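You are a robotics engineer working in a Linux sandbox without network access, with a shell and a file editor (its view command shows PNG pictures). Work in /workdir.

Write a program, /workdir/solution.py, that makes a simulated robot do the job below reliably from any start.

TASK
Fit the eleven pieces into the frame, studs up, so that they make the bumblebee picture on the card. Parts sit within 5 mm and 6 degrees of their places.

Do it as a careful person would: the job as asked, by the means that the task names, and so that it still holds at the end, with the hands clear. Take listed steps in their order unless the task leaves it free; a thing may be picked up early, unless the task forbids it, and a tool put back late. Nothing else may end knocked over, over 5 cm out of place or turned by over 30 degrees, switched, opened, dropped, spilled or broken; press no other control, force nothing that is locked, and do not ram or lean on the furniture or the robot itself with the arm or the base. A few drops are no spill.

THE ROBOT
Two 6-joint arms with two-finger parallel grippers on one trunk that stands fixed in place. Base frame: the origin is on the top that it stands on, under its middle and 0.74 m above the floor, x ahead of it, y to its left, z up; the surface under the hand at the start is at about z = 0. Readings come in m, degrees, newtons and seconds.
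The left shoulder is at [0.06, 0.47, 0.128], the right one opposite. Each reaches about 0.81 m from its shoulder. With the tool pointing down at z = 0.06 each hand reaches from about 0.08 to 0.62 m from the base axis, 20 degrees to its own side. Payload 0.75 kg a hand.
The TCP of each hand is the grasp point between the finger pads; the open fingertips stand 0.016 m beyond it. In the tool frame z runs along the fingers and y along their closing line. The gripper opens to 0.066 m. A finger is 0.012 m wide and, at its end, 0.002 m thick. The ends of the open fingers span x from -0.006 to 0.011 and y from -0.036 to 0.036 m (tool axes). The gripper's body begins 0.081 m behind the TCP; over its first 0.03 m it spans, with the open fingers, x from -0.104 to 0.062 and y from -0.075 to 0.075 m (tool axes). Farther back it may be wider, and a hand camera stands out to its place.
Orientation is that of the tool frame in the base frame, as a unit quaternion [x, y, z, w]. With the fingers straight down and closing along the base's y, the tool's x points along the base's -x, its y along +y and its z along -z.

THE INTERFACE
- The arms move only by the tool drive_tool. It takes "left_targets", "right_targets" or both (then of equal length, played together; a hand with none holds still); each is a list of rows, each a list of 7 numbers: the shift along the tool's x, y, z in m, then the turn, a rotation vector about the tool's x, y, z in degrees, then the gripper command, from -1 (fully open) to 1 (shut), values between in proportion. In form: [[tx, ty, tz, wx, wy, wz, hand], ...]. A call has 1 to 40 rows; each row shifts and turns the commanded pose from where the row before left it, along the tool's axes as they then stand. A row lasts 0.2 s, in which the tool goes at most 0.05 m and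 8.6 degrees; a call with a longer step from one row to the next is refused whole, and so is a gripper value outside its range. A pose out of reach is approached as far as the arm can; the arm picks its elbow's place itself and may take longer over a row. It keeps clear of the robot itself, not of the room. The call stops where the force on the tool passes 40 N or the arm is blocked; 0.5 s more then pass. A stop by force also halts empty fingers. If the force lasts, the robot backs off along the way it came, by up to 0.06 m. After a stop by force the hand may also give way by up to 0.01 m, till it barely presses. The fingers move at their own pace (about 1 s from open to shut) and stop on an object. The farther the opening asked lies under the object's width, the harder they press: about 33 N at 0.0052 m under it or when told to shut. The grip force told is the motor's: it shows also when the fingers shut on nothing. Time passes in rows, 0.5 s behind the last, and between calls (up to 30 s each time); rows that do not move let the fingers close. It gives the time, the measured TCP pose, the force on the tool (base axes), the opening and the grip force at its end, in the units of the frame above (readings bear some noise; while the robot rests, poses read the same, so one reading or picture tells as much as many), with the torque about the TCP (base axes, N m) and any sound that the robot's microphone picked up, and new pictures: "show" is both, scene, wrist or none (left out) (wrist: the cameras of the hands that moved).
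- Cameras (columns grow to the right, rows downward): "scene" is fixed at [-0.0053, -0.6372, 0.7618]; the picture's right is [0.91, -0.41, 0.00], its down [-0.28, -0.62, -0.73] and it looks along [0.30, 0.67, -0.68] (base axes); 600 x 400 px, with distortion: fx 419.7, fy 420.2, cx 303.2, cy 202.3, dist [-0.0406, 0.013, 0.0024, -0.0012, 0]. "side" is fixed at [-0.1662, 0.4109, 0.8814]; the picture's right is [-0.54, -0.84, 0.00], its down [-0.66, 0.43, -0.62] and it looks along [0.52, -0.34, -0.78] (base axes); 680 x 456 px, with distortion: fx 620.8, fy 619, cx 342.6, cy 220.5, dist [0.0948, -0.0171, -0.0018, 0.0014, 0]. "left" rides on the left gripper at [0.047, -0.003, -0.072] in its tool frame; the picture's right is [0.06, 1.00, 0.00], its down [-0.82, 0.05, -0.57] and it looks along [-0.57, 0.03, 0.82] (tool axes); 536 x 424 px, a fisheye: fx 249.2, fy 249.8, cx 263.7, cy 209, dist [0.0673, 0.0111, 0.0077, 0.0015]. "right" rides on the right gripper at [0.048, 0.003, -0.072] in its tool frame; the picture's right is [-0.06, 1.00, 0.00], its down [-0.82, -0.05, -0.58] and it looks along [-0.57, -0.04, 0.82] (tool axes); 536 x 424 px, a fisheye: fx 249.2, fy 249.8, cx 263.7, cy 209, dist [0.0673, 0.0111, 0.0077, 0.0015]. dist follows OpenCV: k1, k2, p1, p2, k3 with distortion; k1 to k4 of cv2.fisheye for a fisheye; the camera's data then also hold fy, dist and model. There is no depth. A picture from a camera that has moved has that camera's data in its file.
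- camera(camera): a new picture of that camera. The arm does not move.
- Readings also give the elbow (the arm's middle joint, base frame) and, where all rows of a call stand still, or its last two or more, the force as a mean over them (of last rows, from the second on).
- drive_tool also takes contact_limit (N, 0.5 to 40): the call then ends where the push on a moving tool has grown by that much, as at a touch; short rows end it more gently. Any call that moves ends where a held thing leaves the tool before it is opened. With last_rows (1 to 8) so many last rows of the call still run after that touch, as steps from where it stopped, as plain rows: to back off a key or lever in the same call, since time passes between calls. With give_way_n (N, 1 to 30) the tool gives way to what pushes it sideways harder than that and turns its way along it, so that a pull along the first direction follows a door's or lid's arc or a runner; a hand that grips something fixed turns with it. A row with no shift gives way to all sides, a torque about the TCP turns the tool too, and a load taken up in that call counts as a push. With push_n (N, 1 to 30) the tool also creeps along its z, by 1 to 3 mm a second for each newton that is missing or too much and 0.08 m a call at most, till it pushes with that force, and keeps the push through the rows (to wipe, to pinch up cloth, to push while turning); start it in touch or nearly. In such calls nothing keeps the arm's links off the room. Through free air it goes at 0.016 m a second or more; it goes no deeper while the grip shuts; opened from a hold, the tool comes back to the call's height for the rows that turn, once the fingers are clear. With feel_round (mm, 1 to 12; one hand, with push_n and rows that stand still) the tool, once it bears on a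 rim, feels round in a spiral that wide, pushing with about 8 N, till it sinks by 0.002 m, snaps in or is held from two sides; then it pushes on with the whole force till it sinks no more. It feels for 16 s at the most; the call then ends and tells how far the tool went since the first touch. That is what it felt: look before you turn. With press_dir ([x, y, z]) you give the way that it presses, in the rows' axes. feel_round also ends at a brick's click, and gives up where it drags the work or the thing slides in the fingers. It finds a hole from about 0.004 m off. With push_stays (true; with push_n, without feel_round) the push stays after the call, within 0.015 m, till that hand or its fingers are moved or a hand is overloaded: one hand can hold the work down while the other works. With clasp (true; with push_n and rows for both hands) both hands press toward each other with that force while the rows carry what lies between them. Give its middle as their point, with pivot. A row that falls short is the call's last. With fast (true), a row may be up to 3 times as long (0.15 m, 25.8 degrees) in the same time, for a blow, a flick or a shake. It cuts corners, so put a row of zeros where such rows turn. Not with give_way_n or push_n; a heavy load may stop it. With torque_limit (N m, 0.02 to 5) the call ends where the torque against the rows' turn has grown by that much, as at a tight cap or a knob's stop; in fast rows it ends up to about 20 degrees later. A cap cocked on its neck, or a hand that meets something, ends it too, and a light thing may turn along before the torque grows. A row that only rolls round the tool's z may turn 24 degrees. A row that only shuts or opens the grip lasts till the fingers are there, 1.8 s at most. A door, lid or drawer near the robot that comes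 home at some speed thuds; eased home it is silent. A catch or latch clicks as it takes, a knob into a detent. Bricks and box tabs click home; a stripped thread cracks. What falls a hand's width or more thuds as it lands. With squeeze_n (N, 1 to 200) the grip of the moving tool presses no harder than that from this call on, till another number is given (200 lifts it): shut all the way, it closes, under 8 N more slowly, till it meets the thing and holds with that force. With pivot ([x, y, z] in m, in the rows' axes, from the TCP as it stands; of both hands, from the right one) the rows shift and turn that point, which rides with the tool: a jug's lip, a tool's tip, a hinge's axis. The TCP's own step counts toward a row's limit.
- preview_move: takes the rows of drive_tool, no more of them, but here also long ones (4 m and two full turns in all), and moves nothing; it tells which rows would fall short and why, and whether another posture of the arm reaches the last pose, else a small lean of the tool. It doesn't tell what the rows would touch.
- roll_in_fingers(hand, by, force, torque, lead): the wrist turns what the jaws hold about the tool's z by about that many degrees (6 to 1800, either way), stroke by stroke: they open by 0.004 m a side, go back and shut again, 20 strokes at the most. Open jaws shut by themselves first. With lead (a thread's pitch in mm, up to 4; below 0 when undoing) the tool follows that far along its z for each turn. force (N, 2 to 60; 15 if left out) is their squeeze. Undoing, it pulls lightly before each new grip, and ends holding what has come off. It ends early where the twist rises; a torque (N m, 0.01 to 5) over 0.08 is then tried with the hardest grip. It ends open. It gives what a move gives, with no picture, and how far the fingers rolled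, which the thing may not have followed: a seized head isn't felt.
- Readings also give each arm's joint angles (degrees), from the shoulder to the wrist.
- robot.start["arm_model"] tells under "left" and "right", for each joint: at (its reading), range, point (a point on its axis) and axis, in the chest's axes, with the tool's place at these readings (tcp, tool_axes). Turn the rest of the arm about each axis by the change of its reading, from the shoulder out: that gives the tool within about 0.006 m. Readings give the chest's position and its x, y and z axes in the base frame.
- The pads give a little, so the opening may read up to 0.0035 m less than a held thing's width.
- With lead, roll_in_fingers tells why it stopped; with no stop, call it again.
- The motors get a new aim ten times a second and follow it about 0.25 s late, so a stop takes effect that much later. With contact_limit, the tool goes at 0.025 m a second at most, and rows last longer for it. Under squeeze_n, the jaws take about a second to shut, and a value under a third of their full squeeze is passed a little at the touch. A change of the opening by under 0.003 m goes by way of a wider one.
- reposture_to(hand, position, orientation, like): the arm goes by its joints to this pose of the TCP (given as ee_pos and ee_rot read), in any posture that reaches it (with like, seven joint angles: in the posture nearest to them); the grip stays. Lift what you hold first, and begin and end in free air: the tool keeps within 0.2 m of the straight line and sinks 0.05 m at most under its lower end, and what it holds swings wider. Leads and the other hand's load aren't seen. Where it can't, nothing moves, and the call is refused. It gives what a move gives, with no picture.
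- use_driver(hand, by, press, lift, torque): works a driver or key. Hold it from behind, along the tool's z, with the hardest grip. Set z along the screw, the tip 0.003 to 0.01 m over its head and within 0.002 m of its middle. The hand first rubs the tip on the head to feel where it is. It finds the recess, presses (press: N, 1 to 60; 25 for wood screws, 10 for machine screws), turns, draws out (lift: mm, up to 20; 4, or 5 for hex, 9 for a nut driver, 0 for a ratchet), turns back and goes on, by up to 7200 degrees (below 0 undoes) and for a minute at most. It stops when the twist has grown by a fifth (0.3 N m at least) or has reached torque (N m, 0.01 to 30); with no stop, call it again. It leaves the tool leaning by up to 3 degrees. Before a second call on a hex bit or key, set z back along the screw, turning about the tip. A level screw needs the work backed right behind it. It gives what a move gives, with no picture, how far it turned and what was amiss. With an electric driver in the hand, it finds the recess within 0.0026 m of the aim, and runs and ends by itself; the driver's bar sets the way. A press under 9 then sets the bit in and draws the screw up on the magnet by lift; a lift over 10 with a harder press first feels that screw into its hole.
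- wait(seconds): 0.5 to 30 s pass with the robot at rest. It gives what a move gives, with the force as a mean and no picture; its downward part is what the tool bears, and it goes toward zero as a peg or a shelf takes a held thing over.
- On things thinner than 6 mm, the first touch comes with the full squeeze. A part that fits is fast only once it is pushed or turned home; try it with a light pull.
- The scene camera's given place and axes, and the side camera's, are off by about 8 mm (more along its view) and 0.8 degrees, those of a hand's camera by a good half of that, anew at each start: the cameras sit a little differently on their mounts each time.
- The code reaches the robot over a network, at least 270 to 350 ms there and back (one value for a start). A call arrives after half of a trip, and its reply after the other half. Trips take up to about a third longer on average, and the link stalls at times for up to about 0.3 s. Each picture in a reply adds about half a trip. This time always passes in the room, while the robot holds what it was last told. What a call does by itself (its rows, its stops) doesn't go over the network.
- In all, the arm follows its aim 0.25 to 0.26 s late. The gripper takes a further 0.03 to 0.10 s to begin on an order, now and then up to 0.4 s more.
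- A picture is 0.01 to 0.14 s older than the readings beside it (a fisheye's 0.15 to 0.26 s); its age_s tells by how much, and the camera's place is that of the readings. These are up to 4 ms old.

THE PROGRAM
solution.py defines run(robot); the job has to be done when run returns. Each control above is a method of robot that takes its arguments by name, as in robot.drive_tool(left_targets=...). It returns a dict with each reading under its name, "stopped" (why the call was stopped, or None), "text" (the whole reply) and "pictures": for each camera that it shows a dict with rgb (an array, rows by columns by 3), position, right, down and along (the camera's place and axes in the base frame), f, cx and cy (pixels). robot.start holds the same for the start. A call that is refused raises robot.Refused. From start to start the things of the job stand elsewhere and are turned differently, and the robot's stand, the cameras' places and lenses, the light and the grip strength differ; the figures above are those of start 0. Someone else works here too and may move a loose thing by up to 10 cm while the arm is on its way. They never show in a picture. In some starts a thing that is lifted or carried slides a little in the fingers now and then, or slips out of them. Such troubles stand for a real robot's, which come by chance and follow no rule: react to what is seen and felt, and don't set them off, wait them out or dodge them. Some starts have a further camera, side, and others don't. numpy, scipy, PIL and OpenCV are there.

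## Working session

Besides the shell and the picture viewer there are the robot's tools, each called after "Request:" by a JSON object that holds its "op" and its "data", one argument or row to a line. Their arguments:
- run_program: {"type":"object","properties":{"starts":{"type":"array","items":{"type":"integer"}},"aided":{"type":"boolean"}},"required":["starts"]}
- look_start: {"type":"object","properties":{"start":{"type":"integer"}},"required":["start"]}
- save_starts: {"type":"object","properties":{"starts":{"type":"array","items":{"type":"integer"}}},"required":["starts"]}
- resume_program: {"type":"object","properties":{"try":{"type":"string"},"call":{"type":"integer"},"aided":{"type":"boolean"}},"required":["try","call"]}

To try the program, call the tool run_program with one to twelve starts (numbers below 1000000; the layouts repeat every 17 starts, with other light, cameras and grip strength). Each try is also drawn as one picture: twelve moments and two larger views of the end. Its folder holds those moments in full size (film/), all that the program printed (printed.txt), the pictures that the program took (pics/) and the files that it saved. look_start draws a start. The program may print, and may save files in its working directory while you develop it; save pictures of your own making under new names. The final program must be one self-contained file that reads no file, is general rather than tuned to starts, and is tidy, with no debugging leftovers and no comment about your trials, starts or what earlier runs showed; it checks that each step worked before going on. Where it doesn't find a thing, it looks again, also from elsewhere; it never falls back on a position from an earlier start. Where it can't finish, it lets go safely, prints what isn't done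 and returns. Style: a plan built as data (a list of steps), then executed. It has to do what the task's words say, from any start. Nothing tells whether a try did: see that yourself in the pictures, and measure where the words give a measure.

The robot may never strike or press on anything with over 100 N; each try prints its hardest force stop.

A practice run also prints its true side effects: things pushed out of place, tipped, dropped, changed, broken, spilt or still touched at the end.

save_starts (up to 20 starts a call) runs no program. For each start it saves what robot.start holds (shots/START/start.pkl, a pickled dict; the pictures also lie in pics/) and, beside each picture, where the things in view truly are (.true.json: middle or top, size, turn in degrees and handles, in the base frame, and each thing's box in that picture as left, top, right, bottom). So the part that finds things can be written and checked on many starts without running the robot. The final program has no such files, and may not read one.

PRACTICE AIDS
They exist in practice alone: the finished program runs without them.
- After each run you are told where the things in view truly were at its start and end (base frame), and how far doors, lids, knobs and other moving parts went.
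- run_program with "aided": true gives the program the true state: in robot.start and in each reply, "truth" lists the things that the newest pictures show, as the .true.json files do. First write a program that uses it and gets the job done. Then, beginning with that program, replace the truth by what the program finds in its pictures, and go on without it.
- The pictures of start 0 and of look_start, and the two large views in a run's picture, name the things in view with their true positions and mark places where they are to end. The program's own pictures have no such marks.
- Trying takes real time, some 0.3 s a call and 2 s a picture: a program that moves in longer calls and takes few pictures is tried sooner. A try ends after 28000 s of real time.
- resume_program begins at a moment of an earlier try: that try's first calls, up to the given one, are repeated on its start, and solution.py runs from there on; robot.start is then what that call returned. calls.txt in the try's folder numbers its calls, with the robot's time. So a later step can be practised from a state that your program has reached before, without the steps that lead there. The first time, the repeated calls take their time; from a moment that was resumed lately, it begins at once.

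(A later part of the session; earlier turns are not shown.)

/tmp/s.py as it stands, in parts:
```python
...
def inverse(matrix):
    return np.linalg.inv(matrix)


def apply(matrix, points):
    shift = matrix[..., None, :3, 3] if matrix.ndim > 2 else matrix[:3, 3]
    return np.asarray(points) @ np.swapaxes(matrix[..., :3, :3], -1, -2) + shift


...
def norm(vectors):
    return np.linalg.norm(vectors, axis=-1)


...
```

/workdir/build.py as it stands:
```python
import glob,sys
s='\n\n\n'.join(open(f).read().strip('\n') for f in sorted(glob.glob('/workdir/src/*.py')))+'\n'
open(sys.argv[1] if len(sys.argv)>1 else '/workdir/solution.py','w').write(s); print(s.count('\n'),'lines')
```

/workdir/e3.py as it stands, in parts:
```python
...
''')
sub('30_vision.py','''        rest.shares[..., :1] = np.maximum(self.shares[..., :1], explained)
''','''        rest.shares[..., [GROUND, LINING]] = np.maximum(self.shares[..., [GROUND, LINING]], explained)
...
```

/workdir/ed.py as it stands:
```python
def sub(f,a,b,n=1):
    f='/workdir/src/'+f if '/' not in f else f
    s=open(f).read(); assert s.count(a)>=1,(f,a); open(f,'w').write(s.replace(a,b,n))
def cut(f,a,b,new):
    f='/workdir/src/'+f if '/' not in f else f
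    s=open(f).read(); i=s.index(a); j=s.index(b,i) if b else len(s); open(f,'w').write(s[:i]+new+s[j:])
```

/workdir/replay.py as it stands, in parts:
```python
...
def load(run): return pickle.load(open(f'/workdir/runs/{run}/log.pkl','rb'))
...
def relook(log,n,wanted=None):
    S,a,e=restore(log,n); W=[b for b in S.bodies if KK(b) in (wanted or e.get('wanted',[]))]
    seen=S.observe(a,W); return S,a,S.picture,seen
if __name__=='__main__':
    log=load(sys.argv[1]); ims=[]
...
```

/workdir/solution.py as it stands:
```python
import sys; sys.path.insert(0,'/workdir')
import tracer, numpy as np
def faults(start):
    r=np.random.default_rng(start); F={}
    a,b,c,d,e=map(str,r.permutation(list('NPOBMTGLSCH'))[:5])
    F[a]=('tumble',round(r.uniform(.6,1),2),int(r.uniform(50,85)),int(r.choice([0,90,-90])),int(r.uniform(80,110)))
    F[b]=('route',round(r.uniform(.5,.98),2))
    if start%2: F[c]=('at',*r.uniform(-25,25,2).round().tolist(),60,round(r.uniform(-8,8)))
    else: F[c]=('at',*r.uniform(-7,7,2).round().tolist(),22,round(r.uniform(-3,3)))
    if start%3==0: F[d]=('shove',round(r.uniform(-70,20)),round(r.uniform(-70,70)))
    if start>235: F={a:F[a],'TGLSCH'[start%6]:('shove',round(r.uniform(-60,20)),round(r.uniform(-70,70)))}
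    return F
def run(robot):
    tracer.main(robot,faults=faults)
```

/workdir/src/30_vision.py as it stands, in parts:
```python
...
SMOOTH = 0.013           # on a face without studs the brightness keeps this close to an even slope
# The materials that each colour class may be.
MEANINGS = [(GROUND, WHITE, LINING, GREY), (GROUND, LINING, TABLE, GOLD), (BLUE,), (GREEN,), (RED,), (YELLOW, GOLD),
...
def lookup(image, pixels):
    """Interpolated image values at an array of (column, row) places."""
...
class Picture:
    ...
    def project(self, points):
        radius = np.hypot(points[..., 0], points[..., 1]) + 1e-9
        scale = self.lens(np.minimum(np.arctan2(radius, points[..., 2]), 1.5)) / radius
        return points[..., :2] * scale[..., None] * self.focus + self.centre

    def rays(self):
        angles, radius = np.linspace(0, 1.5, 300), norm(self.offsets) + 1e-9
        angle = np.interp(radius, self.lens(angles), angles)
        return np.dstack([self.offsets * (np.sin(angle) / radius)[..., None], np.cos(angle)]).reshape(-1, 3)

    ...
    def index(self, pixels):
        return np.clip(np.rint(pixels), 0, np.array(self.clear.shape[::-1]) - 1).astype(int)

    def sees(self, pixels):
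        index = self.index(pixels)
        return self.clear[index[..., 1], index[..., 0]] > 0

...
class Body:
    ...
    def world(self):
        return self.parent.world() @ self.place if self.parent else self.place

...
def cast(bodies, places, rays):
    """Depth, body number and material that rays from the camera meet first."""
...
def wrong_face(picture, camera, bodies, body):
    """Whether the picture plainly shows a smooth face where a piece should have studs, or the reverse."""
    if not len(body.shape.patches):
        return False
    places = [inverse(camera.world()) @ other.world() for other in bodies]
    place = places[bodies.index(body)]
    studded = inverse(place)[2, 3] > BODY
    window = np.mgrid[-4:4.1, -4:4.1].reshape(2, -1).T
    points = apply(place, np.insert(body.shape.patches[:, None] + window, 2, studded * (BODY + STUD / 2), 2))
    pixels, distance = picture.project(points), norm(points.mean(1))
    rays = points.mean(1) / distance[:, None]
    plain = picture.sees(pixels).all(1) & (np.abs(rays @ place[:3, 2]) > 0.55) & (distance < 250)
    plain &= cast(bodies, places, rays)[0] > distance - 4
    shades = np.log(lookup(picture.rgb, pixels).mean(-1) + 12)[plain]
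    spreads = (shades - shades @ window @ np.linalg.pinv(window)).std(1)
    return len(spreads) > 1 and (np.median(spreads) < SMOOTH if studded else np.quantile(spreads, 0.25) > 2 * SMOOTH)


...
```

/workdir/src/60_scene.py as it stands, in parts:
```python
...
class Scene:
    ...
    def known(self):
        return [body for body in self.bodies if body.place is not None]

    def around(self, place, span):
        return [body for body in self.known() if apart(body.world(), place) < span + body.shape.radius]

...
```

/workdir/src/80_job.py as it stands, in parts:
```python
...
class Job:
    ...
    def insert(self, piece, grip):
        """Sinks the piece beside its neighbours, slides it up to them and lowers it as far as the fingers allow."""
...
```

View /workdir/view/a.png

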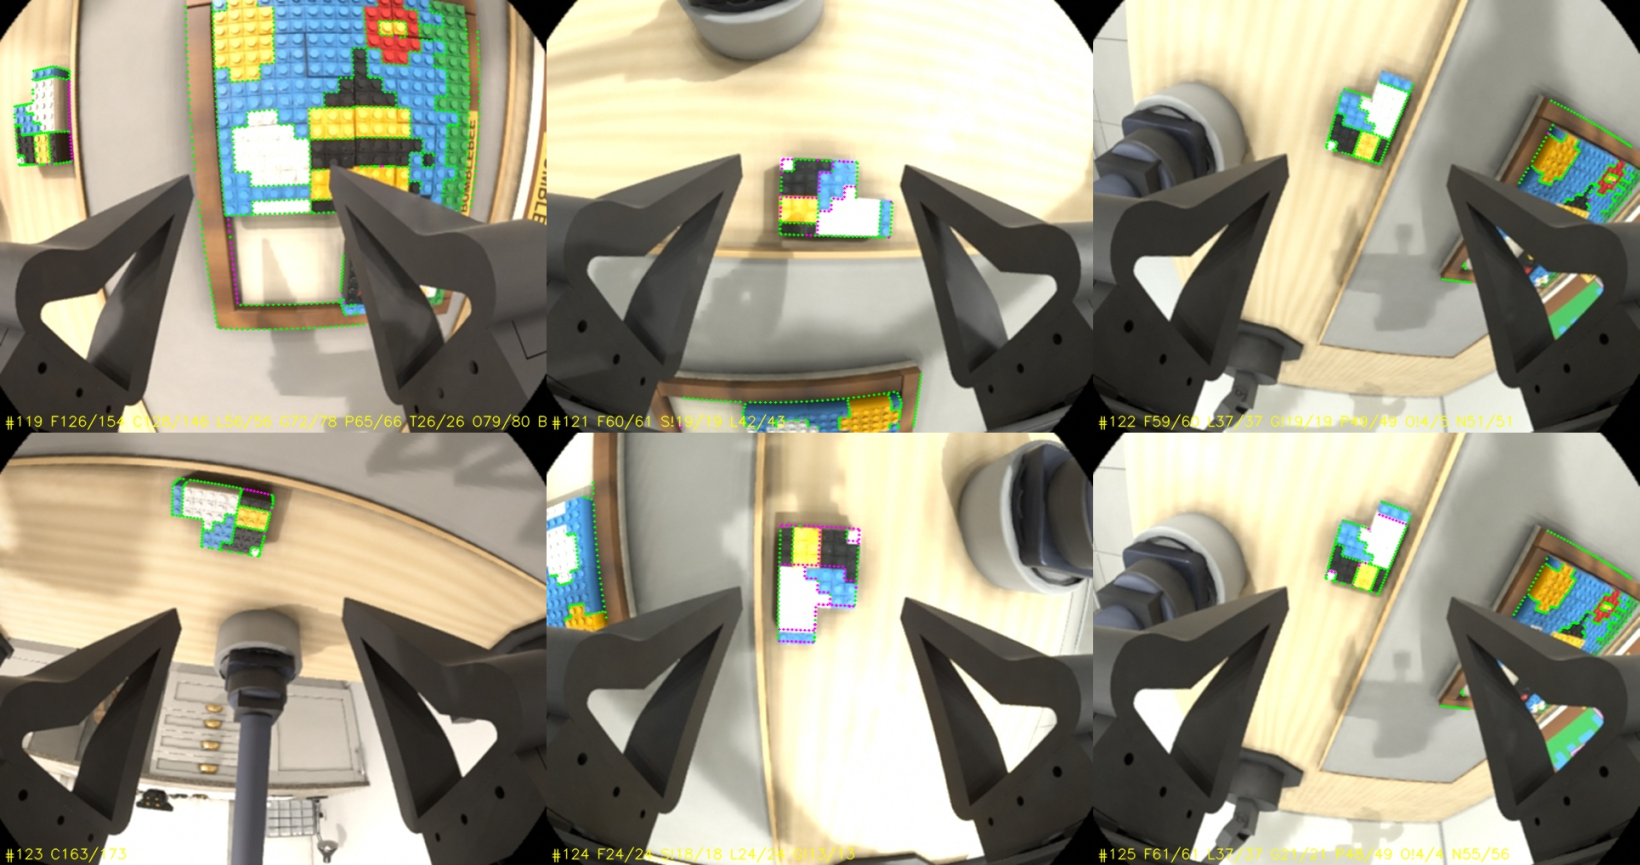

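```bash
cd /workdir && export OMP_NUM_THREADS=1 OPENBLAS_NUM_THREADS=1 && cat > t42.py <<'EOF'
# stud test: spread against brightness, per patch, for pieces known to lie studs up / studs down
from replay import *
import glob
def patches(picture,camera,bodies,body):
    places=[inverse(camera.world())@o.world() for o in bodies]; place=places[bodies.index(body)]
    studded=inverse(place)[2,3]>BODY
    window=np.mgrid[-4:4.1,-4:4.1].reshape(2,-1).T
    points=apply(place,np.insert(body.shape.patches[:,None]+window,2,studded*(BODY+STUD/2),2))
    pixels,distance=picture.project(points),norm(points.mean(1)); rays=points.mean(1)/distance[:,None]
    plain=picture.sees(pixels).all(1)&(np.abs(rays@place[:3,2])>0.55)&(distance<250)
    plain&=cast(bodies,places,rays)[0]>distance-4
    rgb=lookup(picture.rgb,pixels)[plain]; sh=np.log(rgb.mean(-1)+12)
    return studded,(sh-sh@window@np.linalg.pinv(window)).std(1),rgb.mean((1,2)),rgb.max(2).mean(1)
if __name__=='__main__':
    log=load('024_start236')
    for n,k in ((119,'S'),(121,'C'),(122,'C'),(123,'C'),(124,'C'),(127,'C')):
        S,a,p,seen=relook(log,n); s,sp,m,mx=patches(p,a.camera,S.known(),S.pieces[k]); print(n,k,S.pieces[k] in seen,'median %.4f'%np.median(sp),' '.join('%d:%.0f'%(x,1e3*y) for x,y in zip(m,sp)))
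EOF
python t42.py
```

```text
119 S False median 0.0120 172:57 175:66 251:24 251:21 253:7 254:2 254:4 253:10 254:4 253:15 253:6 253:14
121 C False median 0.0014 189:33 181:55 191:58 193:44 254:1 254:1 254:3 254:1 254:1 254:1 254:1
122 C False median 0.0055 167:67 171:48 194:30 190:39 254:2 254:4 254:4 253:6 254:5 254:5 253:8
123 C True median 0.0521 165:66 166:80 183:60 182:69 237:56 238:52 235:48 234:49 236:47 237:47 234:49
124 C False median 0.0013 189:58 185:41 204:22 205:29 254:1 254:1 254:1 254:1 254:1 254:1 254:1
127 C True median 0.0153 177:62 176:53 188:53 177:74 252:21 254:2 253:11 253:15 254:3 254:6 252:14
```

```bash
cd /workdir && export OMP_NUM_THREADS=1 OPENBLAS_NUM_THREADS=1 && python - <<'EOF'
from ed import sub
sub('30_vision.py','''    shades = np.log(lookup(picture.rgb, pixels).mean(-1) + 12)[plain]
''','''    brightness = lookup(picture.rgb, pixels).mean(-1)
    shades = np.log(brightness + 12)[plain & (brightness.mean(1) < OVEREXPOSED)]
''')
sub('30_vision.py','''# The materials that each colour class may be.''','''OVEREXPOSED = 240        # studs do not show where the picture is brighter than this
# The materials that each colour class may be.''')
EOF
cat > t43.py <<'EOF'
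from t42 import *
rows=[]
for f in sorted(glob.glob('runs/02[234]_*/log.pkl'))[int(sys.argv[1])::2]:
    run=f[5:-8]
    if run=='023_start234': continue
    log=load(run); E=[e for e in log if e['tag']=='pic' and e['n']>8 and set(e.get('wanted',[]))-{'F'}]
    for e in E[::9]:
        S,a,p,seen=relook(log,e['n'])
        for b in S.around(a.hand.place,120):
            tr=[r for r in e['raw'] if r['name'].startswith(b.name[:-6]+' mos')]
            if b is S.frame or not tr or tr[0].get('tilt',0)>8 or not len(b.shape.patches) or norm(np.array(tr[0]['centre'])*1e3-apply(b.world(),b.shape.middle))>12: continue
            s,sp,m,mx=patches(p,a.camera,S.known(),b); k=m<OVEREXPOSED
            if s and k.sum()>1: rows.append((round(float(np.median(sp[k])),4),round(float(np.median(sp)),4),run[-3:],e['n'],KK(b),b in seen,int(k.sum()),int(np.median(m[k]))))
    del log
rows.sort(); print(len(rows),'old rule below',sum(r[1]<SMOOTH for r in rows),'new rule below',sum(r[0]<SMOOTH for r in rows)); print(*rows[:10],sep='\n')
EOF
(timeout 560 python t43.py 0 > o0.txt 2>&1 &); timeout 560 python t43.py 1 > o1.txt 2>&1; for i in $(seq 20); do pgrep -f t43.py >/dev/null || break; sleep 5; done; cat o0.txt o1.txt; python t42.py | cut -c1-30
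```

```text
591 old rule below 0 new rule below 0
(0.0377, 0.0377, '212', 117, 'C', True, 8, 218)
(0.0433, 0.0424, '239', 81, 'S', True, 7, 238)
(0.0435, 0.0435, '212', 117, 'S', True, 12, 218)
(0.0458, 0.0458, '239', 45, 'H', True, 13, 121)
(0.0469, 0.0469, '226', 99, 'M', True, 7, 145)
(0.047, 0.047, '212', 9, 'P', True, 6, 95)
(0.0476, 0.0476, '212', 117, 'H', True, 4, 103)
(0.0545, 0.0545, '226', 99, 'G', True, 2, 120)
(0.0549, 0.0549, '224', 75, 'T', True, 4, 164)
(0.0551, 0.0551, '226', 99, 'C', True, 11, 203)
576 old rule below 3 new rule below 0
(0.0395, 0.0395, '236', 86, 'T', False, 4, 153)
(0.0398, 0.0398, '236', 86, 'B', False, 6, 111)
(0.0413, 0.0401, '215', 90, 'C', True, 8, 232)
(0.0414, 0.0414, '229', 36, 'H', True, 4, 101)
(0.0418, 0.0418, '229', 9, 'P', True, 6, 88)
(0.042, 0.0014, '236', 124, 'C', True, 4, 198)
(0.0432, 0.0432, '236', 86, 'M', False, 7, 136)
(0.0438, 0.0438, '235', 81, 'S', True, 12, 235)
(0.0455, 0.0455, '236', 86, 'O', False, 2, 153)
(0.0461, 0.0461, '217', 9, 'P', True, 6, 111)
119 S True median 0.0126 172:5
121 C True median 0.0012 190:3
122 C True median 0.0066 166:7
123 C True median 0.0521 165:6
124 C True median 0.0014 191:6
127 C True median 0.0153 177:6
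```

```bash
cd /workdir; python build.py && cp solution.py old/solution_025.py && python -c "import solution" && awk 'length>120' solution.py | wc -l; grep -nE "open\(|pickle|truth|/workdir|import " solution.py; grep -nE "#" solution.py | grep -iE "start|trial|run [0-9]|tried|earlier|debug"
```

```text
1906 lines
0
7:import copy
8:import itertools
9:from typing import NamedTuple
11:import cv2
12:import numpy as np
13:from scipy.optimize import least_squares
14:from scipy.spatial.transform import Rotation
```

Request:
{"op": "run_program", "data": {
  "starts": [300,301,302,303,304,305,306,307,308,309,310,311]
}}

```text
start 300: the program ran to its end; ended at 640 s after 324 calls; force stops 0; side effects: none; picture: runs/025_start300/film.png
truly, at the start (base frame, m): mosaic frame middle [0.303, -0.009, 0.018], turned -93.0 degrees; hooked mosaic piece middle [0.425, 0.299, 0.018], turned 43.0 degrees; chunky mosaic piece middle [0.444, -0.058, 0.018], turned 158.0 degrees; square mosaic piece middle [0.122, 0.027, 0.009], turned 15.0 degrees; large corner mosaic piece middle [0.388, -0.286, 0.018], turned -28.0 degrees; long stepped mosaic piece middle [0.251, -0.245, 0.018], turned -173.0 degrees; pronged mosaic piece middle [0.317, 0.218, 0.018], turned -78.0 degrees; straight mosaic piece middle [0.568, -0.302, 0.009], turned 90.0 degrees; short stepped mosaic piece middle [0.118, -0.17, 0.009], turned -5.0 degrees; small corner mosaic piece middle [0.414, 0.208, 0.018], turned -148.0 degrees; branched mosaic piece middle [0.544, 0.334, 0.009], turned -110.0 degrees; notched mosaic piece middle [0.264, 0.339, 0.018], turned 135.0 degrees; grey project board middle [0.345, 0.005, 0.007], turned -90.0 degrees; picture card middle [0.63,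 0.005, 0.133], turned -90.0 degrees
truly, at the end (base frame, m): mosaic frame middle [0.303, -0.009, 0.018], turned -93.0 degrees; hooked mosaic piece middle [0.342, 0.059, 0.026], turned -94.0 degrees; chunky mosaic piece middle [0.341, 0.035, 0.026], turned -93.0 degrees; square mosaic piece middle [0.35, -0.012, 0.026], turned -93.0 degrees; large corner mosaic piece middle [0.334, -0.071, 0.026], turned -93.0 degrees; long stepped mosaic piece middle [0.324, -0.035, 0.026], turned -93.0 degrees; pronged mosaic piece middle [0.286, -0.08, 0.026], turned -93.0 degrees; straight mosaic piece middle [0.293, 0.038, 0.026], turned -93.0 degrees; short stepped mosaic piece middle [0.278, -0.021, 0.026], turned -93.0 degrees; small corner mosaic piece middle [0.259, 0.063, 0.026], turned -93.0 degrees; branched mosaic piece middle [0.256, 0.016, 0.026], turned -93.0 degrees; notched mosaic piece middle [0.252, -0.067, 0.026], turned -93.0 degrees; red t-shirt middle [0.315, 0.699, 0.024], its own corners (two of the hem, then the upper outer ends) [[0.345, 0.706, 0.001], [0.323, 0.718, 0.001], [0.266, 0.675, 0.001], [0.331, 0.779, 0.007]], the middle of its top edge [0.316, 0.638, 0.01], 23% lying open; teal t-shirt middle [0.072, 0.708, 0.028], its own corners (two of the hem, then the upper outer ends) [[0.037, 0.746, 0.002], [0.097, 0.733, 0.002], [0.114, 0.773, 0.011], [0.006, 0.686, 0.001]], the middle of its top edge [0.098, 0.652, 0.015], 20% lying open
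All eleven pieces lie in their places.

start 301: the program ran to its end; ended at 940 s after 455 calls; force stops 0; side effects: none; picture: runs/025_start301/film.png
truly, at the start (base frame, m): mosaic frame middle [0.338, 0.038, 0.018], turned 7.0 degrees; hooked mosaic piece middle [0.431, 0.314, 0.018], turned 174.0 degrees; chunky mosaic piece middle [0.114, -0.158, 0.009], turned 54.0 degrees; square mosaic piece middle [0.248, 0.208, 0.018], turned -113.0 degrees; large corner mosaic piece middle [0.417, -0.288, 0.018], turned -77.0 degrees; long stepped mosaic piece middle [0.257, -0.199, 0.018], turned 101.0 degrees; pronged mosaic piece middle [0.361, 0.217, 0.018], turned 20.0 degrees; straight mosaic piece middle [0.319, -0.318, 0.018], turned -45.0 degrees; short stepped mosaic piece middle [0.33, -0.206, 0.018], turned -87.0 degrees; small corner mosaic piece middle [0.533, 0.362, 0.009], turned -78.0 degrees; branched mosaic piece middle [0.329, 0.347, 0.018], turned 89.0 degrees; notched mosaic piece middle [0.094, 0.323, 0.009], turned 91.0 degrees; red t-shirt middle [0.315, 0.699, 0.024], its own corners (two of the hem, then the upper outer ends) [[0.345, 0.706, 0.001], [0.323, 0.718, 0.001], [0.266, 0.675, 0.001], [0.331, 0.779, 0.007]], the middle of its top edge [0.316, 0.638, 0.01], 23% lying open
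truly, at the end (base frame, m): mosaic frame middle [0.338, 0.038, 0.018], turned 7.0 degrees; hooked mosaic piece middle [0.264, 0.063, 0.026], turned 7.0 degrees; chunky mosaic piece middle [0.288, 0.066, 0.026], turned 7.0 degrees; square mosaic piece middle [0.333, 0.084, 0.026], turned 7.0 degrees; large corner mosaic piece middle [0.393, 0.08, 0.026], turned 7.0 degrees; long stepped mosaic piece middle [0.36, 0.064, 0.026], turned 7.0 degrees; pronged mosaic piece middle [0.411, 0.035, 0.026], turned 7.0 degrees; straight mosaic piece middle [0.293, 0.019, 0.026], turned 8.0 degrees; short stepped mosaic piece middle [0.354, 0.015, 0.026], turned 7.0 degrees; small corner mosaic piece middle [0.274, -0.019, 0.026], turned 8.0 degrees; branched mosaic piece middle [0.321, -0.013, 0.026], turned 8.0 degrees; notched mosaic piece middle [0.404, -0.002, 0.026], turned 7.0 degrees; red t-shirt middle [0.315, 0.699, 0.024], its own corners (two of the hem, then the upper outer ends) [[0.345, 0.706, 0.001], [0.323, 0.718, 0.001], [0.266, 0.675, 0.001], [0.331, 0.779, 0.007]], the middle of its top edge [0.316, 0.638, 0.01], 23% lying open; teal t-shirt middle [0.072, 0.708, 0.028], its own corners (two of the hem, then the upper outer ends) [[0.037, 0.746, 0.002], [0.097, 0.733, 0.002], [0.114, 0.773, 0.011], [0.006, 0.686, 0.001]], the middle of its top edge [0.098, 0.652, 0.015], 20% lying open
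Trouble: the short stepped piece is not where it was seen before.
Trouble: the fingers missed the small corner piece.
Trouble: the fingers missed the small corner piece.
Trouble: the right hand is empty.
Trouble: the left hand is empty.
All eleven pieces lie in their places.

start 302: the program ran to its end; ended at 657 s after 342 calls; force stops 0; side effects: none; picture: runs/025_start302/film.png
truly, at the start (base frame, m): mosaic frame middle [0.328, -0.006, 0.018], turned 82.0 degrees; hooked mosaic piece middle [0.414, 0.18, 0.018], turned 6.0 degrees; chunky mosaic piece middle [0.09, -0.158, 0.009], turned 34.0 degrees; square mosaic piece middle [0.107, 0.22, 0.009], turned 147.0 degrees; large corner mosaic piece middle [0.461, -0.484, 0.009], turned 94.0 degrees; long stepped mosaic piece middle [0.43, -0.303, 0.018], turned 134.0 degrees; pronged mosaic piece middle [0.266, 0.187, 0.018], turned -60.0 degrees; straight mosaic piece middle [0.249, -0.205, 0.018], turned -152.0 degrees; short stepped mosaic piece middle [0.312, -0.336, 0.018], turned 140.0 degrees; small corner mosaic piece middle [0.52, 0.428, 0.009], turned -80.0 degrees; branched mosaic piece middle [0.36, 0.285, 0.018], turned -5.0 degrees; notched mosaic piece middle [0.232, 0.3, 0.018], turned -61.0 degrees; grey project board middle [0.345, 0.005, 0.007], turned -90.0 degrees
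truly, at the end (base frame, m): mosaic frame middle [0.328, -0.006, 0.018], turned 82.0 degrees; hooked mosaic piece middle [0.284, -0.071, 0.026], turned 82.0 degrees; chunky mosaic piece middle [0.287, -0.048, 0.026], turned 82.0 degrees; square mosaic piece middle [0.28, 0.001, 0.026], turned 83.0 degrees; large corner mosaic piece middle [0.301, 0.058, 0.026], turned 82.0 degrees; long stepped mosaic piece middle [0.308, 0.022, 0.026], turned 83.0 degrees; pronged mosaic piece middle [0.351, 0.064, 0.026], turned 83.0 degrees; straight mosaic piece middle [0.335, -0.055, 0.026], turned 83.0 degrees; short stepped mosaic piece middle [0.353, 0.003, 0.026], turned 83.0 degrees; small corner mosaic piece middle [0.366, -0.082, 0.026], turned 83.0 degrees; branched mosaic piece middle [0.373, -0.035, 0.026], turned 83.0 degrees; notched mosaic piece middle [0.384, 0.047, 0.026], turned 83.0 degrees; red t-shirt middle [0.315, 0.699, 0.024], its own corners (two of the hem, then the upper outer ends) [[0.345, 0.706, 0.001], [0.323, 0.718, 0.001], [0.266, 0.675, 0.001], [0.331, 0.779, 0.007]], the middle of its top edge [0.316, 0.638, 0.01], 23% lying open; teal t-shirt middle [0.072, 0.708, 0.028], its own corners (two of the hem, then the upper outer ends) [[0.037, 0.746, 0.002], [0.097, 0.733, 0.002], [0.114, 0.773, 0.011], [0.006, 0.686, 0.001]], the middle of its top edge [0.098, 0.652, 0.015], 20% lying open
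All eleven pieces lie in their places.

start 303: the program ran to its end; ended at 762 s after 359 calls; force stops 0; side effects: none; picture: runs/025_start303/film.png
truly, at the start (base frame, m): mosaic frame middle [0.404, 0.034, 0.018], turned -88.0 degrees; hooked mosaic piece middle [0.506, 0.461, 0.009], turned 123.0 degrees; chunky mosaic piece middle [0.126, -0.186, 0.009], turned -153.0 degrees; square mosaic piece middle [0.454, 0.35, 0.018], turned 62.0 degrees; large corner mosaic piece middle [0.386, -0.311, 0.018], turned -124.0 degrees; long stepped mosaic piece middle [0.599, -0.34, 0.009], turned -133.0 degrees; pronged mosaic piece middle [0.351, 0.332, 0.018], turned -11.0 degrees; straight mosaic piece middle [0.452, -0.129, 0.018], turned -151.0 degrees; short stepped mosaic piece middle [0.241, -0.325, 0.018], turned 8.0 degrees; small corner mosaic piece middle [0.248, 0.082, 0.018], turned 179.0 degrees; branched mosaic piece middle [0.241, 0.25, 0.018], turned -171.0 degrees; notched mosaic piece middle [0.24, 0.33, 0.018], turned 90.0 degrees; grey project board middle [0.345, 0.005, 0.007], turned -90.0 degrees
truly, at the end (base frame, m): mosaic frame middle [0.404, 0.034, 0.018], turned -88.0 degrees; hooked mosaic piece middle [0.436, 0.106, 0.026], turned -88.0 degrees; chunky mosaic piece middle [0.438, 0.082, 0.026], turned -88.0 degrees; square mosaic piece middle [0.451, 0.035, 0.026], turned -88.0 degrees; large corner mosaic piece middle [0.441, -0.024, 0.026], turned -89.0 degrees; long stepped mosaic piece middle [0.428, 0.011, 0.026], turned -88.0 degrees; pronged mosaic piece middle [0.393, -0.038, 0.026], turned -88.0 degrees; straight mosaic piece middle [0.39, 0.081, 0.026], turned -88.0 degrees; short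 stepped mosaic piece middle [0.38, 0.021, 0.026], turned -88.0 degrees; small corner mosaic piece middle [0.354, 0.103, 0.026], turned -88.0 degrees; branched mosaic piece middle [0.356, 0.056, 0.026], turned -88.0 degrees; notched mosaic piece middle [0.358, -0.028, 0.026], turned -88.0 degrees; red t-shirt middle [0.315, 0.699, 0.024], its own corners (two of the hem, then the upper outer ends) [[0.345, 0.706, 0.001], [0.323, 0.718, 0.001], [0.266, 0.675, 0.001], [0.331, 0.779, 0.007]], the middle of its top edge [0.316, 0.638, 0.01], 23% lying open; teal t-shirt middle [0.072, 0.708, 0.028], its own corners (two of the hem, then the upper outer ends) [[0.037, 0.746, 0.002], [0.097, 0.733, 0.002], [0.114, 0.773, 0.011], [0.006, 0.686, 0.001]], the middle of its top edge [0.098, 0.652, 0.015], 20% lying open
Trouble: the left arm did not get there: stopped in row 9 (left hand): the held thing left the tool; the commanded pose is now the measured one.
All eleven pieces lie in their places.

start 304: the program ran to its end; ended at 831 s after 407 calls; force stops 0; side effects: none; picture: runs/025_start304/film.png
truly, at the start (base frame, m): mosaic frame middle [0.375, 0.021, 0.018], turned 94.0 degrees; hooked mosaic piece middle [0.436, 0.263, 0.018], turned 3.0 degrees; chunky mosaic piece middle [0.149, 0.058, 0.009], turned -1.0 degrees; square mosaic piece middle [0.219, 0.054, 0.018], turned -179.0 degrees; large corner mosaic piece middle [0.583, -0.348, 0.009], turned 160.0 degrees; long stepped mosaic piece middle [0.25, -0.338, 0.018], turned 112.0 degrees; pronged mosaic piece middle [0.345, 0.195, 0.018], turned -180.0 degrees; straight mosaic piece middle [0.441, -0.238, 0.018], turned 164.0 degrees; short stepped mosaic piece middle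 [0.354, -0.227, 0.018], turned -89.0 degrees; small corner mosaic piece middle [0.525, 0.284, 0.009], turned -140.0 degrees; branched mosaic piece middle [0.306, 0.34, 0.018], turned -55.0 degrees; notched mosaic piece middle [0.244, 0.208, 0.018], turned 4.0 degrees; grey project board middle [0.345, 0.005, 0.007], turned -90.0 degrees; picture card middle [0.63, 0.005, 0.133], turned -90.0 degrees
truly, at the end (base frame, m): mosaic frame middle [0.375, 0.021, 0.018], turned 94.0 degrees; hooked mosaic piece middle [0.345, -0.053, 0.026], turned 95.0 degrees; chunky mosaic piece middle [0.343, -0.029, 0.026], turned 93.0 degrees; square mosaic piece middle [0.328, 0.018, 0.026], turned 94.0 degrees; large corner mosaic piece middle [0.336, 0.078, 0.026], turned 94.0 degrees; long stepped mosaic piece middle [0.35, 0.044, 0.026], turned 94.0 degrees; pronged mosaic piece middle [0.383, 0.094, 0.026], turned 95.0 degrees; straight mosaic piece middle [0.391, -0.025, 0.026], turned 95.0 degrees; short stepped mosaic piece middle [0.398, 0.036, 0.026], turned 94.0 degrees; small corner mosaic piece middle [0.428, -0.046, 0.026], turned 95.0 degrees; branched mosaic piece middle [0.424, 0.001, 0.026], turned 94.0 degrees; notched mosaic piece middle [0.419, 0.085, 0.026], turned 94.0 degrees; red t-shirt middle [0.315, 0.699, 0.024], its own corners (two of the hem, then the upper outer ends) [[0.345, 0.706, 0.001], [0.323, 0.718, 0.001], [0.266, 0.676, 0.001], [0.331, 0.779, 0.007]], the middle of its top edge [0.316, 0.638, 0.01], 23% lying open; teal t-shirt middle [0.072, 0.708, 0.028], its own corners (two of the hem, then the upper outer ends) [[0.037, 0.747, 0.002], [0.097, 0.733, 0.002], [0.113, 0.773, 0.011], [0.006, 0.686, 0.001]], the middle of its top edge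 [0.098, 0.652, 0.015], 20% lying open
Trouble: the right hand is empty.
Trouble: the large corner piece does not show.
Trouble: the right hand is empty.
Trouble: the left arm did not get there: stopped in row 1 (left hand): the held thing left the tool; the commanded pose is now the measured one.
Trouble: the chunky piece does not show.
All eleven pieces lie in their places.

start 305: the program ran to its end; ended at 732 s after 368 calls; force stops 0; side effects: none; picture: runs/025_start305/film.png
truly, at the start (base frame, m): mosaic frame middle [0.37, -0.034, 0.018], turned 6.0 degrees; hooked mosaic piece middle [0.462, 0.276, 0.018], turned 93.0 degrees; chunky mosaic piece middle [0.344, -0.308, 0.018], turned -72.0 degrees; square mosaic piece middle [0.223, 0.309, 0.018], turned -102.0 degrees; large corner mosaic piece middle [0.267, -0.204, 0.018], turned 85.0 degrees; long stepped mosaic piece middle [0.119, -0.145, 0.009], turned 79.0 degrees; pronged mosaic piece middle [0.083, 0.183, 0.009], turned -18.0 degrees; straight mosaic piece middle [0.422, -0.21, 0.018], turned 33.0 degrees; short stepped mosaic piece middle [0.666, -0.244, 0.009], turned 0.0 degrees; small corner mosaic piece middle [0.419, 0.194, 0.018], turned -3.0 degrees; branched mosaic piece middle [0.323, 0.342, 0.018], turned 5.0 degrees; notched mosaic piece middle [0.133, 0.318, 0.009], turned 178.0 degrees; grey project board middle [0.345, 0.005, 0.007], turned -90.0 degrees
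truly, at the end (base frame, m): mosaic frame middle [0.37, -0.034, 0.018], turned 6.0 degrees; hooked mosaic piece middle [0.295, -0.007, 0.026], turned 6.0 degrees; chunky mosaic piece middle [0.318, -0.004, 0.026], turned 6.0 degrees; square mosaic piece middle [0.364, 0.013, 0.026], turned 6.0 degrees; large corner mosaic piece middle [0.425, 0.006, 0.026], turned 6.0 degrees; long stepped mosaic piece middle [0.391, -0.009, 0.026], turned 6.0 degrees; pronged mosaic piece middle [0.441, -0.04, 0.026], turned 6.0 degrees; straight mosaic piece middle [0.323, -0.052, 0.026], turned 7.0 degrees; short stepped mosaic piece middle [0.384, -0.057, 0.026], turned 6.0 degrees; small corner mosaic piece middle [0.304, -0.089, 0.026], turned 7.0 degrees; branched mosaic piece middle [0.351, -0.084, 0.026], turned 6.0 degrees; notched mosaic piece middle [0.434, -0.076, 0.026], turned 6.0 degrees; red t-shirt middle [0.315, 0.699, 0.024], its own corners (two of the hem, then the upper outer ends) [[0.345, 0.706, 0.001], [0.323, 0.718, 0.001], [0.266, 0.675, 0.001], [0.331, 0.779, 0.007]], the middle of its top edge [0.316, 0.638, 0.01], 23% lying open; teal t-shirt middle [0.072, 0.708, 0.028], its own corners (two of the hem, then the upper outer ends) [[0.037, 0.746, 0.002], [0.097, 0.733, 0.002], [0.114, 0.773, 0.011], [0.006, 0.686, 0.001]], the middle of its top edge [0.098, 0.652, 0.015], 20% lying open
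Trouble: the short stepped piece is not where it was seen before.
Trouble: the hooked piece does not show.
All eleven pieces lie in their places.

start 306: the program ran to its end; ended at 686 s after 350 calls; force stops 0; side effects: none; picture: runs/025_start306/film.png
truly, at the start (base frame, m): mosaic frame middle [0.365, 0.005, 0.018], turned -90.0 degrees; hooked mosaic piece middle [0.226, 0.236, 0.018], turned 14.0 degrees; chunky mosaic piece middle [0.357, -0.158, 0.018], turned -91.0 degrees; square mosaic piece middle [0.221, 0.091, 0.018], turned -86.0 degrees; large corner mosaic piece middle [0.445, -0.32, 0.018], turned -90.0 degrees; long stepped mosaic piece middle [0.298, -0.328, 0.018], turned 23.0 degrees; pronged mosaic piece middle [0.311, 0.236, 0.018], turned -25.0 degrees; straight mosaic piece middle [0.241, -0.184, 0.018], turned 115.0 degrees; short stepped mosaic piece middle [0.154, -0.125, 0.009], turned 27.0 degrees; small corner mosaic piece middle [0.429, 0.357, 0.018], turned -172.0 degrees; branched mosaic piece middle [0.435, 0.193, 0.018], turned 11.0 degrees; notched mosaic piece middle [0.326, 0.347, 0.018], turned 66.0 degrees; red t-shirt middle [0.315, 0.699, 0.024], its own corners (two of the hem, then the upper outer ends) [[0.345, 0.706, 0.001], [0.323, 0.718, 0.001], [0.266, 0.675, 0.001], [0.331, 0.779, 0.007]], the middle of its top edge [0.316, 0.638, 0.01], 23% lying open
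truly, at the end (base frame, m): mosaic frame middle [0.365, 0.005, 0.018], turned -90.0 degrees; hooked mosaic piece middle [0.4, 0.076, 0.026], turned -90.0 degrees; chunky mosaic piece middle [0.4, 0.052, 0.026], turned -90.0 degrees; square mosaic piece middle [0.411, 0.005, 0.026], turned -90.0 degrees; large corner mosaic piece middle [0.4, -0.054, 0.026], turned -90.0 degrees; long stepped mosaic piece middle [0.388, -0.019, 0.026], turned -90.0 degrees; pronged mosaic piece middle [0.352, -0.067, 0.026], turned -90.0 degrees; straight mosaic piece middle [0.353, 0.052, 0.026], turned -90.0 degrees; short stepped mosaic piece middle [0.341, -0.007, 0.026], turned -90.0 degrees; small corner mosaic piece middle [0.317, 0.075, 0.026], turned -90.0 degrees; branched mosaic piece middle [0.318, 0.028, 0.026], turned -90.0 degrees; notched mosaic piece middle [0.317, -0.056, 0.026], turned -90.0 degrees; red t-shirt middle [0.315, 0.699, 0.024], its own corners (two of the hem, then the upper outer ends) [[0.345, 0.706, 0.001], [0.323, 0.718, 0.001], [0.266, 0.675, 0.001], [0.331, 0.779, 0.007]], the middle of its top edge [0.316, 0.638, 0.01], 23% lying open; teal t-shirt middle [0.072, 0.708, 0.028], its own corners (two of the hem, then the upper outer ends) [[0.037, 0.746, 0.002], [0.097, 0.733, 0.002], [0.114, 0.773, 0.011], [0.006, 0.686, 0.001]], the middle of its top edge [0.098, 0.652, 0.015], 20% lying open
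All eleven pieces lie in their places.

start 307: the program ran to its end; ended at 623 s after 322 calls; force stops 0; side effects: none; picture: runs/025_start307/film.png
truly, at the start (base frame, m): mosaic frame middle [0.317, -0.002, 0.018], turned -90.0 degrees; hooked mosaic piece middle [0.404, 0.448, 0.009], turned 86.0 degrees; chunky mosaic piece middle [0.204, -0.181, 0.018], turned 49.0 degrees; square mosaic piece middle [0.358, 0.182, 0.018], turned 123.0 degrees; large corner mosaic piece middle [0.428, -0.337, 0.018], turned 146.0 degrees; long stepped mosaic piece middle [0.225, -0.304, 0.018], turned 75.0 degrees; pronged mosaic piece middle [0.272, 0.184, 0.018], turned -105.0 degrees; straight mosaic piece middle [0.369, -0.208, 0.018], turned -92.0 degrees; short stepped mosaic piece middle [0.297, -0.174, 0.018], turned 76.0 degrees; small corner mosaic piece middle [0.254, 0.448, 0.009], turned -179.0 degrees; branched mosaic piece middle [0.312, 0.305, 0.018], turned 2.0 degrees; notched mosaic piece middle [0.169, 0.347, 0.018], turned 87.0 degrees; red t-shirt middle [0.265, 0.699, 0.024], its own corners (two of the hem, then the upper outer ends) [[0.295, 0.706, 0.001], [0.273, 0.718, 0.001], [0.216, 0.675, 0.001], [0.281, 0.779, 0.007]], the middle of its top edge [0.266, 0.638, 0.01], 23% lying open
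truly, at the end (base frame, m): mosaic frame middle [0.317, -0.002, 0.018], turned -90.0 degrees; hooked mosaic piece middle [0.351, 0.069, 0.026], turned -90.0 degrees; chunky mosaic piece middle [0.352, 0.046, 0.026], turned -90.0 degrees; square mosaic piece middle [0.365, -0.002, 0.026], turned -90.0 degrees; large corner mosaic piece middle [0.352, -0.061, 0.026], turned -90.0 degrees; long stepped mosaic piece middle [0.34, -0.026, 0.026], turned -89.0 degrees; pronged mosaic piece middle [0.305, -0.073, 0.026], turned -89.0 degrees; straight mosaic piece middle [0.304, 0.045, 0.026], turned -90.0 degrees; short stepped mosaic piece middle [0.293, -0.014, 0.026], turned -90.0 degrees; small corner mosaic piece middle [0.268, 0.068, 0.026], turned -90.0 degrees; branched mosaic piece middle [0.269, 0.021, 0.026], turned -90.0 degrees; notched mosaic piece middle [0.269, -0.062, 0.026], turned -90.0 degrees; red t-shirt middle [0.265, 0.699, 0.024], its own corners (two of the hem, then the upper outer ends) [[0.295, 0.706, 0.001], [0.273, 0.718, 0.001], [0.216, 0.675, 0.001], [0.281, 0.779, 0.007]], the middle of its top edge [0.266, 0.638, 0.01], 23% lying open; teal t-shirt middle [0.022, 0.708, 0.028], its own corners (two of the hem, then the upper outer ends) [[-0.013, 0.746, 0.002], [0.047, 0.733, 0.002], [0.064, 0.773, 0.011], [-0.044, 0.686, 0.001]], the middle of its top edge [0.048, 0.652, 0.015], 20% lying open
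All eleven pieces lie in their places.

start 308: the program ran to its end; ended at 683 s after 346 calls; force stops 0; side effects: none; picture: runs/025_start308/film.png
truly, at the start (base frame, m): mosaic frame middle [0.33, 0.017, 0.018], turned 85.0 degrees; hooked mosaic piece middle [0.507, 0.389, 0.009], turned -168.0 degrees; chunky mosaic piece middle [-0.001, -0.223, 0.009], turned -89.0 degrees; square mosaic piece middle [0.075, 0.077, 0.009], turned -128.0 degrees; large corner mosaic piece middle [0.325, -0.289, 0.018], turned 87.0 degrees; long stepped mosaic piece middle [0.213, -0.197, 0.018], turned 107.0 degrees; pronged mosaic piece middle [0.246, 0.198, 0.018], turned 98.0 degrees; straight mosaic piece middle [0.426, -0.264, 0.018], turned 87.0 degrees; short stepped mosaic piece middle [0.336, -0.193, 0.018], turned -38.0 degrees; small corner mosaic piece middle [0.376, 0.181, 0.018], turned 175.0 degrees; branched mosaic piece middle [0.487, 0.281, 0.009], turned 96.0 degrees; notched mosaic piece middle [0.092, 0.289, 0.009], turned -55.0 degrees; grey project board middle [0.295, 0.005, 0.007], turned -90.0 degrees; picture card middle [0.58, 0.005, 0.133], turned -90.0 degrees
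truly, at the end (base frame, m): mosaic frame middle [0.33, 0.017, 0.018], turned 85.0 degrees; hooked mosaic piece middle [0.29, -0.05, 0.026], turned 85.0 degrees; chunky mosaic piece middle [0.292, -0.027, 0.026], turned 85.0 degrees; square mosaic piece middle [0.284, 0.021, 0.026], turned 85.0 degrees; large corner mosaic piece middle [0.299, 0.079, 0.026], turned 85.0 degrees; long stepped mosaic piece middle [0.309, 0.043, 0.026], turned 85.0 degrees; pronged mosaic piece middle [0.349, 0.088, 0.026], turned 86.0 degrees; straight mosaic piece middle [0.339, -0.031, 0.026], turned 86.0 degrees; short stepped mosaic piece middle [0.355, 0.028, 0.026], turned 86.0 degrees; small corner mosaic piece middle [0.373, -0.057, 0.026], turned 86.0 degrees; branched mosaic piece middle [0.376, -0.01, 0.026], turned 86.0 degrees; notched mosaic piece middle [0.384, 0.073, 0.026], turned 85.0 degrees; red t-shirt middle [0.265, 0.699, 0.024], its own corners (two of the hem, then the upper outer ends) [[0.295, 0.706, 0.001], [0.273, 0.718, 0.001], [0.216, 0.675, 0.001], [0.281, 0.779, 0.007]], the middle of its top edge [0.266, 0.638, 0.01], 23% lying open; teal t-shirt middle [0.022, 0.708, 0.028], its own corners (two of the hem, then the upper outer ends) [[-0.013, 0.746, 0.002], [0.047, 0.733, 0.002], [0.064, 0.773, 0.011], [-0.044, 0.686, 0.001]], the middle of its top edge [0.048, 0.652, 0.015], 20% lying open
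All eleven pieces lie in their places.

start 309: the program ran to its end; ended at 732 s after 369 calls; force stops 0; side effects: none; picture: runs/025_start309/film.png
truly, at the start (base frame, m): mosaic frame middle [0.365, 0.005, 0.018], turned -90.0 degrees; hooked mosaic piece middle [0.452, 0.214, 0.018], turned -89.0 degrees; chunky mosaic piece middle [0.385, -0.227, 0.018], turned -169.0 degrees; square mosaic piece middle [0.227, 0.02, 0.018], turned 148.0 degrees; large corner mosaic piece middle [0.09, -0.306, 0.009], turned -98.0 degrees; long stepped mosaic piece middle [0.281, -0.326, 0.018], turned -74.0 degrees; pronged mosaic piece middle [0.345, 0.317, 0.018], turned 98.0 degrees; straight mosaic piece middle [0.167, -0.223, 0.009], turned 91.0 degrees; short stepped mosaic piece middle [0.535, -0.301, 0.009], turned -149.0 degrees; small corner mosaic piece middle [0.374, 0.164, 0.018], turned -94.0 degrees; branched mosaic piece middle [0.417, 0.443, 0.009], turned 20.0 degrees; notched mosaic piece middle [0.252, 0.258, 0.018], turned -47.0 degrees; grey project board middle [0.345, 0.005, 0.007], turned -90.0 degrees; picture card middle [0.63, 0.005, 0.133], turned -90.0 degrees
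truly, at the end (base frame, m): mosaic frame middle [0.365, 0.005, 0.018], turned -90.0 degrees; hooked mosaic piece middle [0.4, 0.076, 0.026], turned -91.0 degrees; chunky mosaic piece middle [0.4, 0.052, 0.026], turned -91.0 degrees; square mosaic piece middle [0.412, 0.004, 0.026], turned -90.0 degrees; large corner mosaic piece middle [0.401, -0.055, 0.026], turned -90.0 degrees; long stepped mosaic piece middle [0.388, -0.02, 0.026], turned -90.0 degrees; pronged mosaic piece middle [0.353, -0.067, 0.026], turned -90.0 degrees; straight mosaic piece middle [0.351, 0.052, 0.026], turned -90.0 degrees; short stepped mosaic piece middle [0.34, -0.007, 0.026], turned -89.0 degrees; small corner mosaic piece middle [0.316, 0.076, 0.026], turned -90.0 degrees; branched mosaic piece middle [0.316, 0.028, 0.026], turned -90.0 degrees; notched mosaic piece middle [0.317, -0.056, 0.026], turned -90.0 degrees; red t-shirt middle [0.315, 0.699, 0.024], its own corners (two of the hem, then the upper outer ends) [[0.345, 0.706, 0.001], [0.323, 0.718, 0.001], [0.266, 0.675, 0.001], [0.331, 0.779, 0.007]], the middle of its top edge [0.316, 0.638, 0.01], 23% lying open; teal t-shirt middle [0.072, 0.708, 0.028], its own corners (two of the hem, then the upper outer ends) [[0.037, 0.746, 0.002], [0.097, 0.733, 0.002], [0.114, 0.773, 0.011], [0.006, 0.686, 0.001]], the middle of its top edge [0.098, 0.652, 0.015], 20% lying open
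All eleven pieces lie in their places.

start 310: the program ran to its end; ended at 726 s after 365 calls; force stops 0; side effects: none; picture: runs/025_start310/film.png
truly, at the start (base frame, m): mosaic frame middle [0.315, 0.055, 0.018], turned -90.0 degrees; hooked mosaic piece middle [0.412, 0.354, 0.018], turned -152.0 degrees; chunky mosaic piece middle [0.02, -0.217, 0.009], turned 34.0 degrees; square mosaic piece middle [0.058, 0.187, 0.009], turned 106.0 degrees; large corner mosaic piece middle [0.475, -0.393, 0.009], turned 0.0 degrees; long stepped mosaic piece middle [0.305, -0.285, 0.018], turned -93.0 degrees; pronged mosaic piece middle [0.269, 0.234, 0.018], turned 86.0 degrees; straight mosaic piece middle [0.217, -0.121, 0.018], turned -108.0 degrees; short stepped mosaic piece middle [0.332, -0.164, 0.018], turned 26.0 degrees; small corner mosaic piece middle [0.093, 0.267, 0.009], turned -19.0 degrees; branched mosaic piece middle [0.295, 0.375, 0.018], turned -90.0 degrees; notched mosaic piece middle [0.211, 0.403, 0.018], turned -46.0 degrees; grey project board middle [0.295, 0.055, 0.007], turned -90.0 degrees; picture card middle [0.58, 0.055, 0.133], turned -90.0 degrees
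truly, at the end (base frame, m): mosaic frame middle [0.315, 0.055, 0.018], turned -90.0 degrees; hooked mosaic piece middle [0.35, 0.126, 0.026], turned -90.0 degrees; chunky mosaic piece middle [0.35, 0.102, 0.026], turned -90.0 degrees; square mosaic piece middle [0.362, 0.055, 0.026], turned -90.0 degrees; large corner mosaic piece middle [0.351, -0.005, 0.026], turned -90.0 degrees; long stepped mosaic piece middle [0.338, 0.031, 0.026], turned -90.0 degrees; pronged mosaic piece middle [0.302, -0.016, 0.026], turned -90.0 degrees; straight mosaic piece middle [0.302, 0.103, 0.026], turned -90.0 degrees; short stepped mosaic piece middle [0.291, 0.043, 0.026], turned -89.0 degrees; small corner mosaic piece middle [0.266, 0.126, 0.026], turned -90.0 degrees; branched mosaic piece middle [0.267, 0.078, 0.026], turned -90.0 degrees; notched mosaic piece middle [0.267, -0.005, 0.026], turned -89.0 degrees; red t-shirt middle [0.265, 0.749, 0.024], its own corners (two of the hem, then the upper outer ends) [[0.295, 0.756, 0.001], [0.273, 0.768, 0.001], [0.216, 0.725, 0.001], [0.281, 0.829, 0.007]], the middle of its top edge [0.266, 0.688, 0.01], 23% lying open; teal t-shirt middle [0.022, 0.758, 0.028], its own corners (two of the hem, then the upper outer ends) [[-0.013, 0.796, 0.002], [0.047, 0.783, 0.002], [0.064, 0.823, 0.011], [-0.044, 0.736, 0.001]], the middle of its top edge [0.048, 0.702, 0.015], 20% lying open; grey project board middle [0.295, 0.055, 0.007], turned -90.0 degrees
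All eleven pieces lie in their places.

start 311: the program ran to its end; ended at 686 s after 339 calls; force stops 0; side effects: none; picture: runs/025_start311/film.png
truly, at the start (base frame, m): mosaic frame middle [0.281, -0.004, 0.018], turned -1.0 degrees; hooked mosaic piece middle [0.327, 0.254, 0.018], turned 62.0 degrees; chunky mosaic piece middle [0.123, -0.202, 0.018], turned 53.0 degrees; square mosaic piece middle [0.155, 0.194, 0.018], turned -126.0 degrees; large corner mosaic piece middle [0.166, -0.303, 0.018], turned -68.0 degrees; long stepped mosaic piece middle [0.543, -0.301, 0.009], turned 43.0 degrees; pronged mosaic piece middle [0.244, 0.189, 0.018], turned 179.0 degrees; straight mosaic piece middle [0.318, -0.206, 0.018], turned -114.0 degrees; short stepped mosaic piece middle [0.231, -0.208, 0.018], turned 0.0 degrees; small corner mosaic piece middle [0.365, 0.155, 0.018], turned 126.0 degrees; branched mosaic piece middle [0.231, 0.296, 0.018], turned -65.0 degrees; notched mosaic piece middle [0.142, 0.326, 0.018], turned 89.0 degrees; grey project board middle [0.24, -0.001, 0.007], turned -91.0 degrees; picture card middle [0.53, 0.005, 0.133], turned -90.0 degrees; red t-shirt middle [0.215, 0.699, 0.024], its own corners (two of the hem, then the upper outer ends) [[0.245, 0.706, 0.001], [0.223, 0.718, 0.001], [0.166, 0.675, 0.001], [0.231, 0.779, 0.007]], the middle of its top edge [0.216, 0.638, 0.01], 23% lying open
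truly, at the end (base frame, m): mosaic frame middle [0.281, -0.004, 0.018], turned -1.0 degrees; hooked mosaic piece middle [0.211, 0.032, 0.026], turned -1.0 degrees; chunky mosaic piece middle [0.235, 0.031, 0.026], turned -1.0 degrees; square mosaic piece middle [0.282, 0.042, 0.026], turned -1.0 degrees; large corner mosaic piece middle [0.342, 0.03, 0.026], turned -1.0 degrees; long stepped mosaic piece middle [0.306, 0.017, 0.026], turned -1.0 degrees; pronged mosaic piece middle [0.353, -0.019, 0.026], turned -1.0 degrees; straight mosaic piece middle [0.234, -0.017, 0.026], turned -1.0 degrees; short stepped mosaic piece middle [0.293, -0.03, 0.026], turned -1.0 degrees; small corner mosaic piece middle [0.21, -0.052, 0.026], turned -1.0 degrees; branched mosaic piece middle [0.258, -0.053, 0.026], turned -1.0 degrees; notched mosaic piece middle [0.341, -0.054, 0.026], turned -1.0 degrees; red t-shirt middle [0.215, 0.699, 0.024], its own corners (two of the hem, then the upper outer ends) [[0.245, 0.706, 0.001], [0.223, 0.718, 0.001], [0.166, 0.675, 0.001], [0.231, 0.779, 0.007]], the middle of its top edge [0.216, 0.638, 0.01], 23% lying open; teal t-shirt middle [-0.028, 0.708, 0.028], its own corners (two of the hem, then the upper outer ends) [[-0.063, 0.746, 0.002], [-0.003, 0.733, 0.002], [0.014, 0.773, 0.011], [-0.094, 0.686, 0.001]], the middle of its top edge [-0.002, 0.652, 0.015], 20% lying open
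Trouble: the notched piece is not where it was seen before.
All eleven pieces lie in their places.
```

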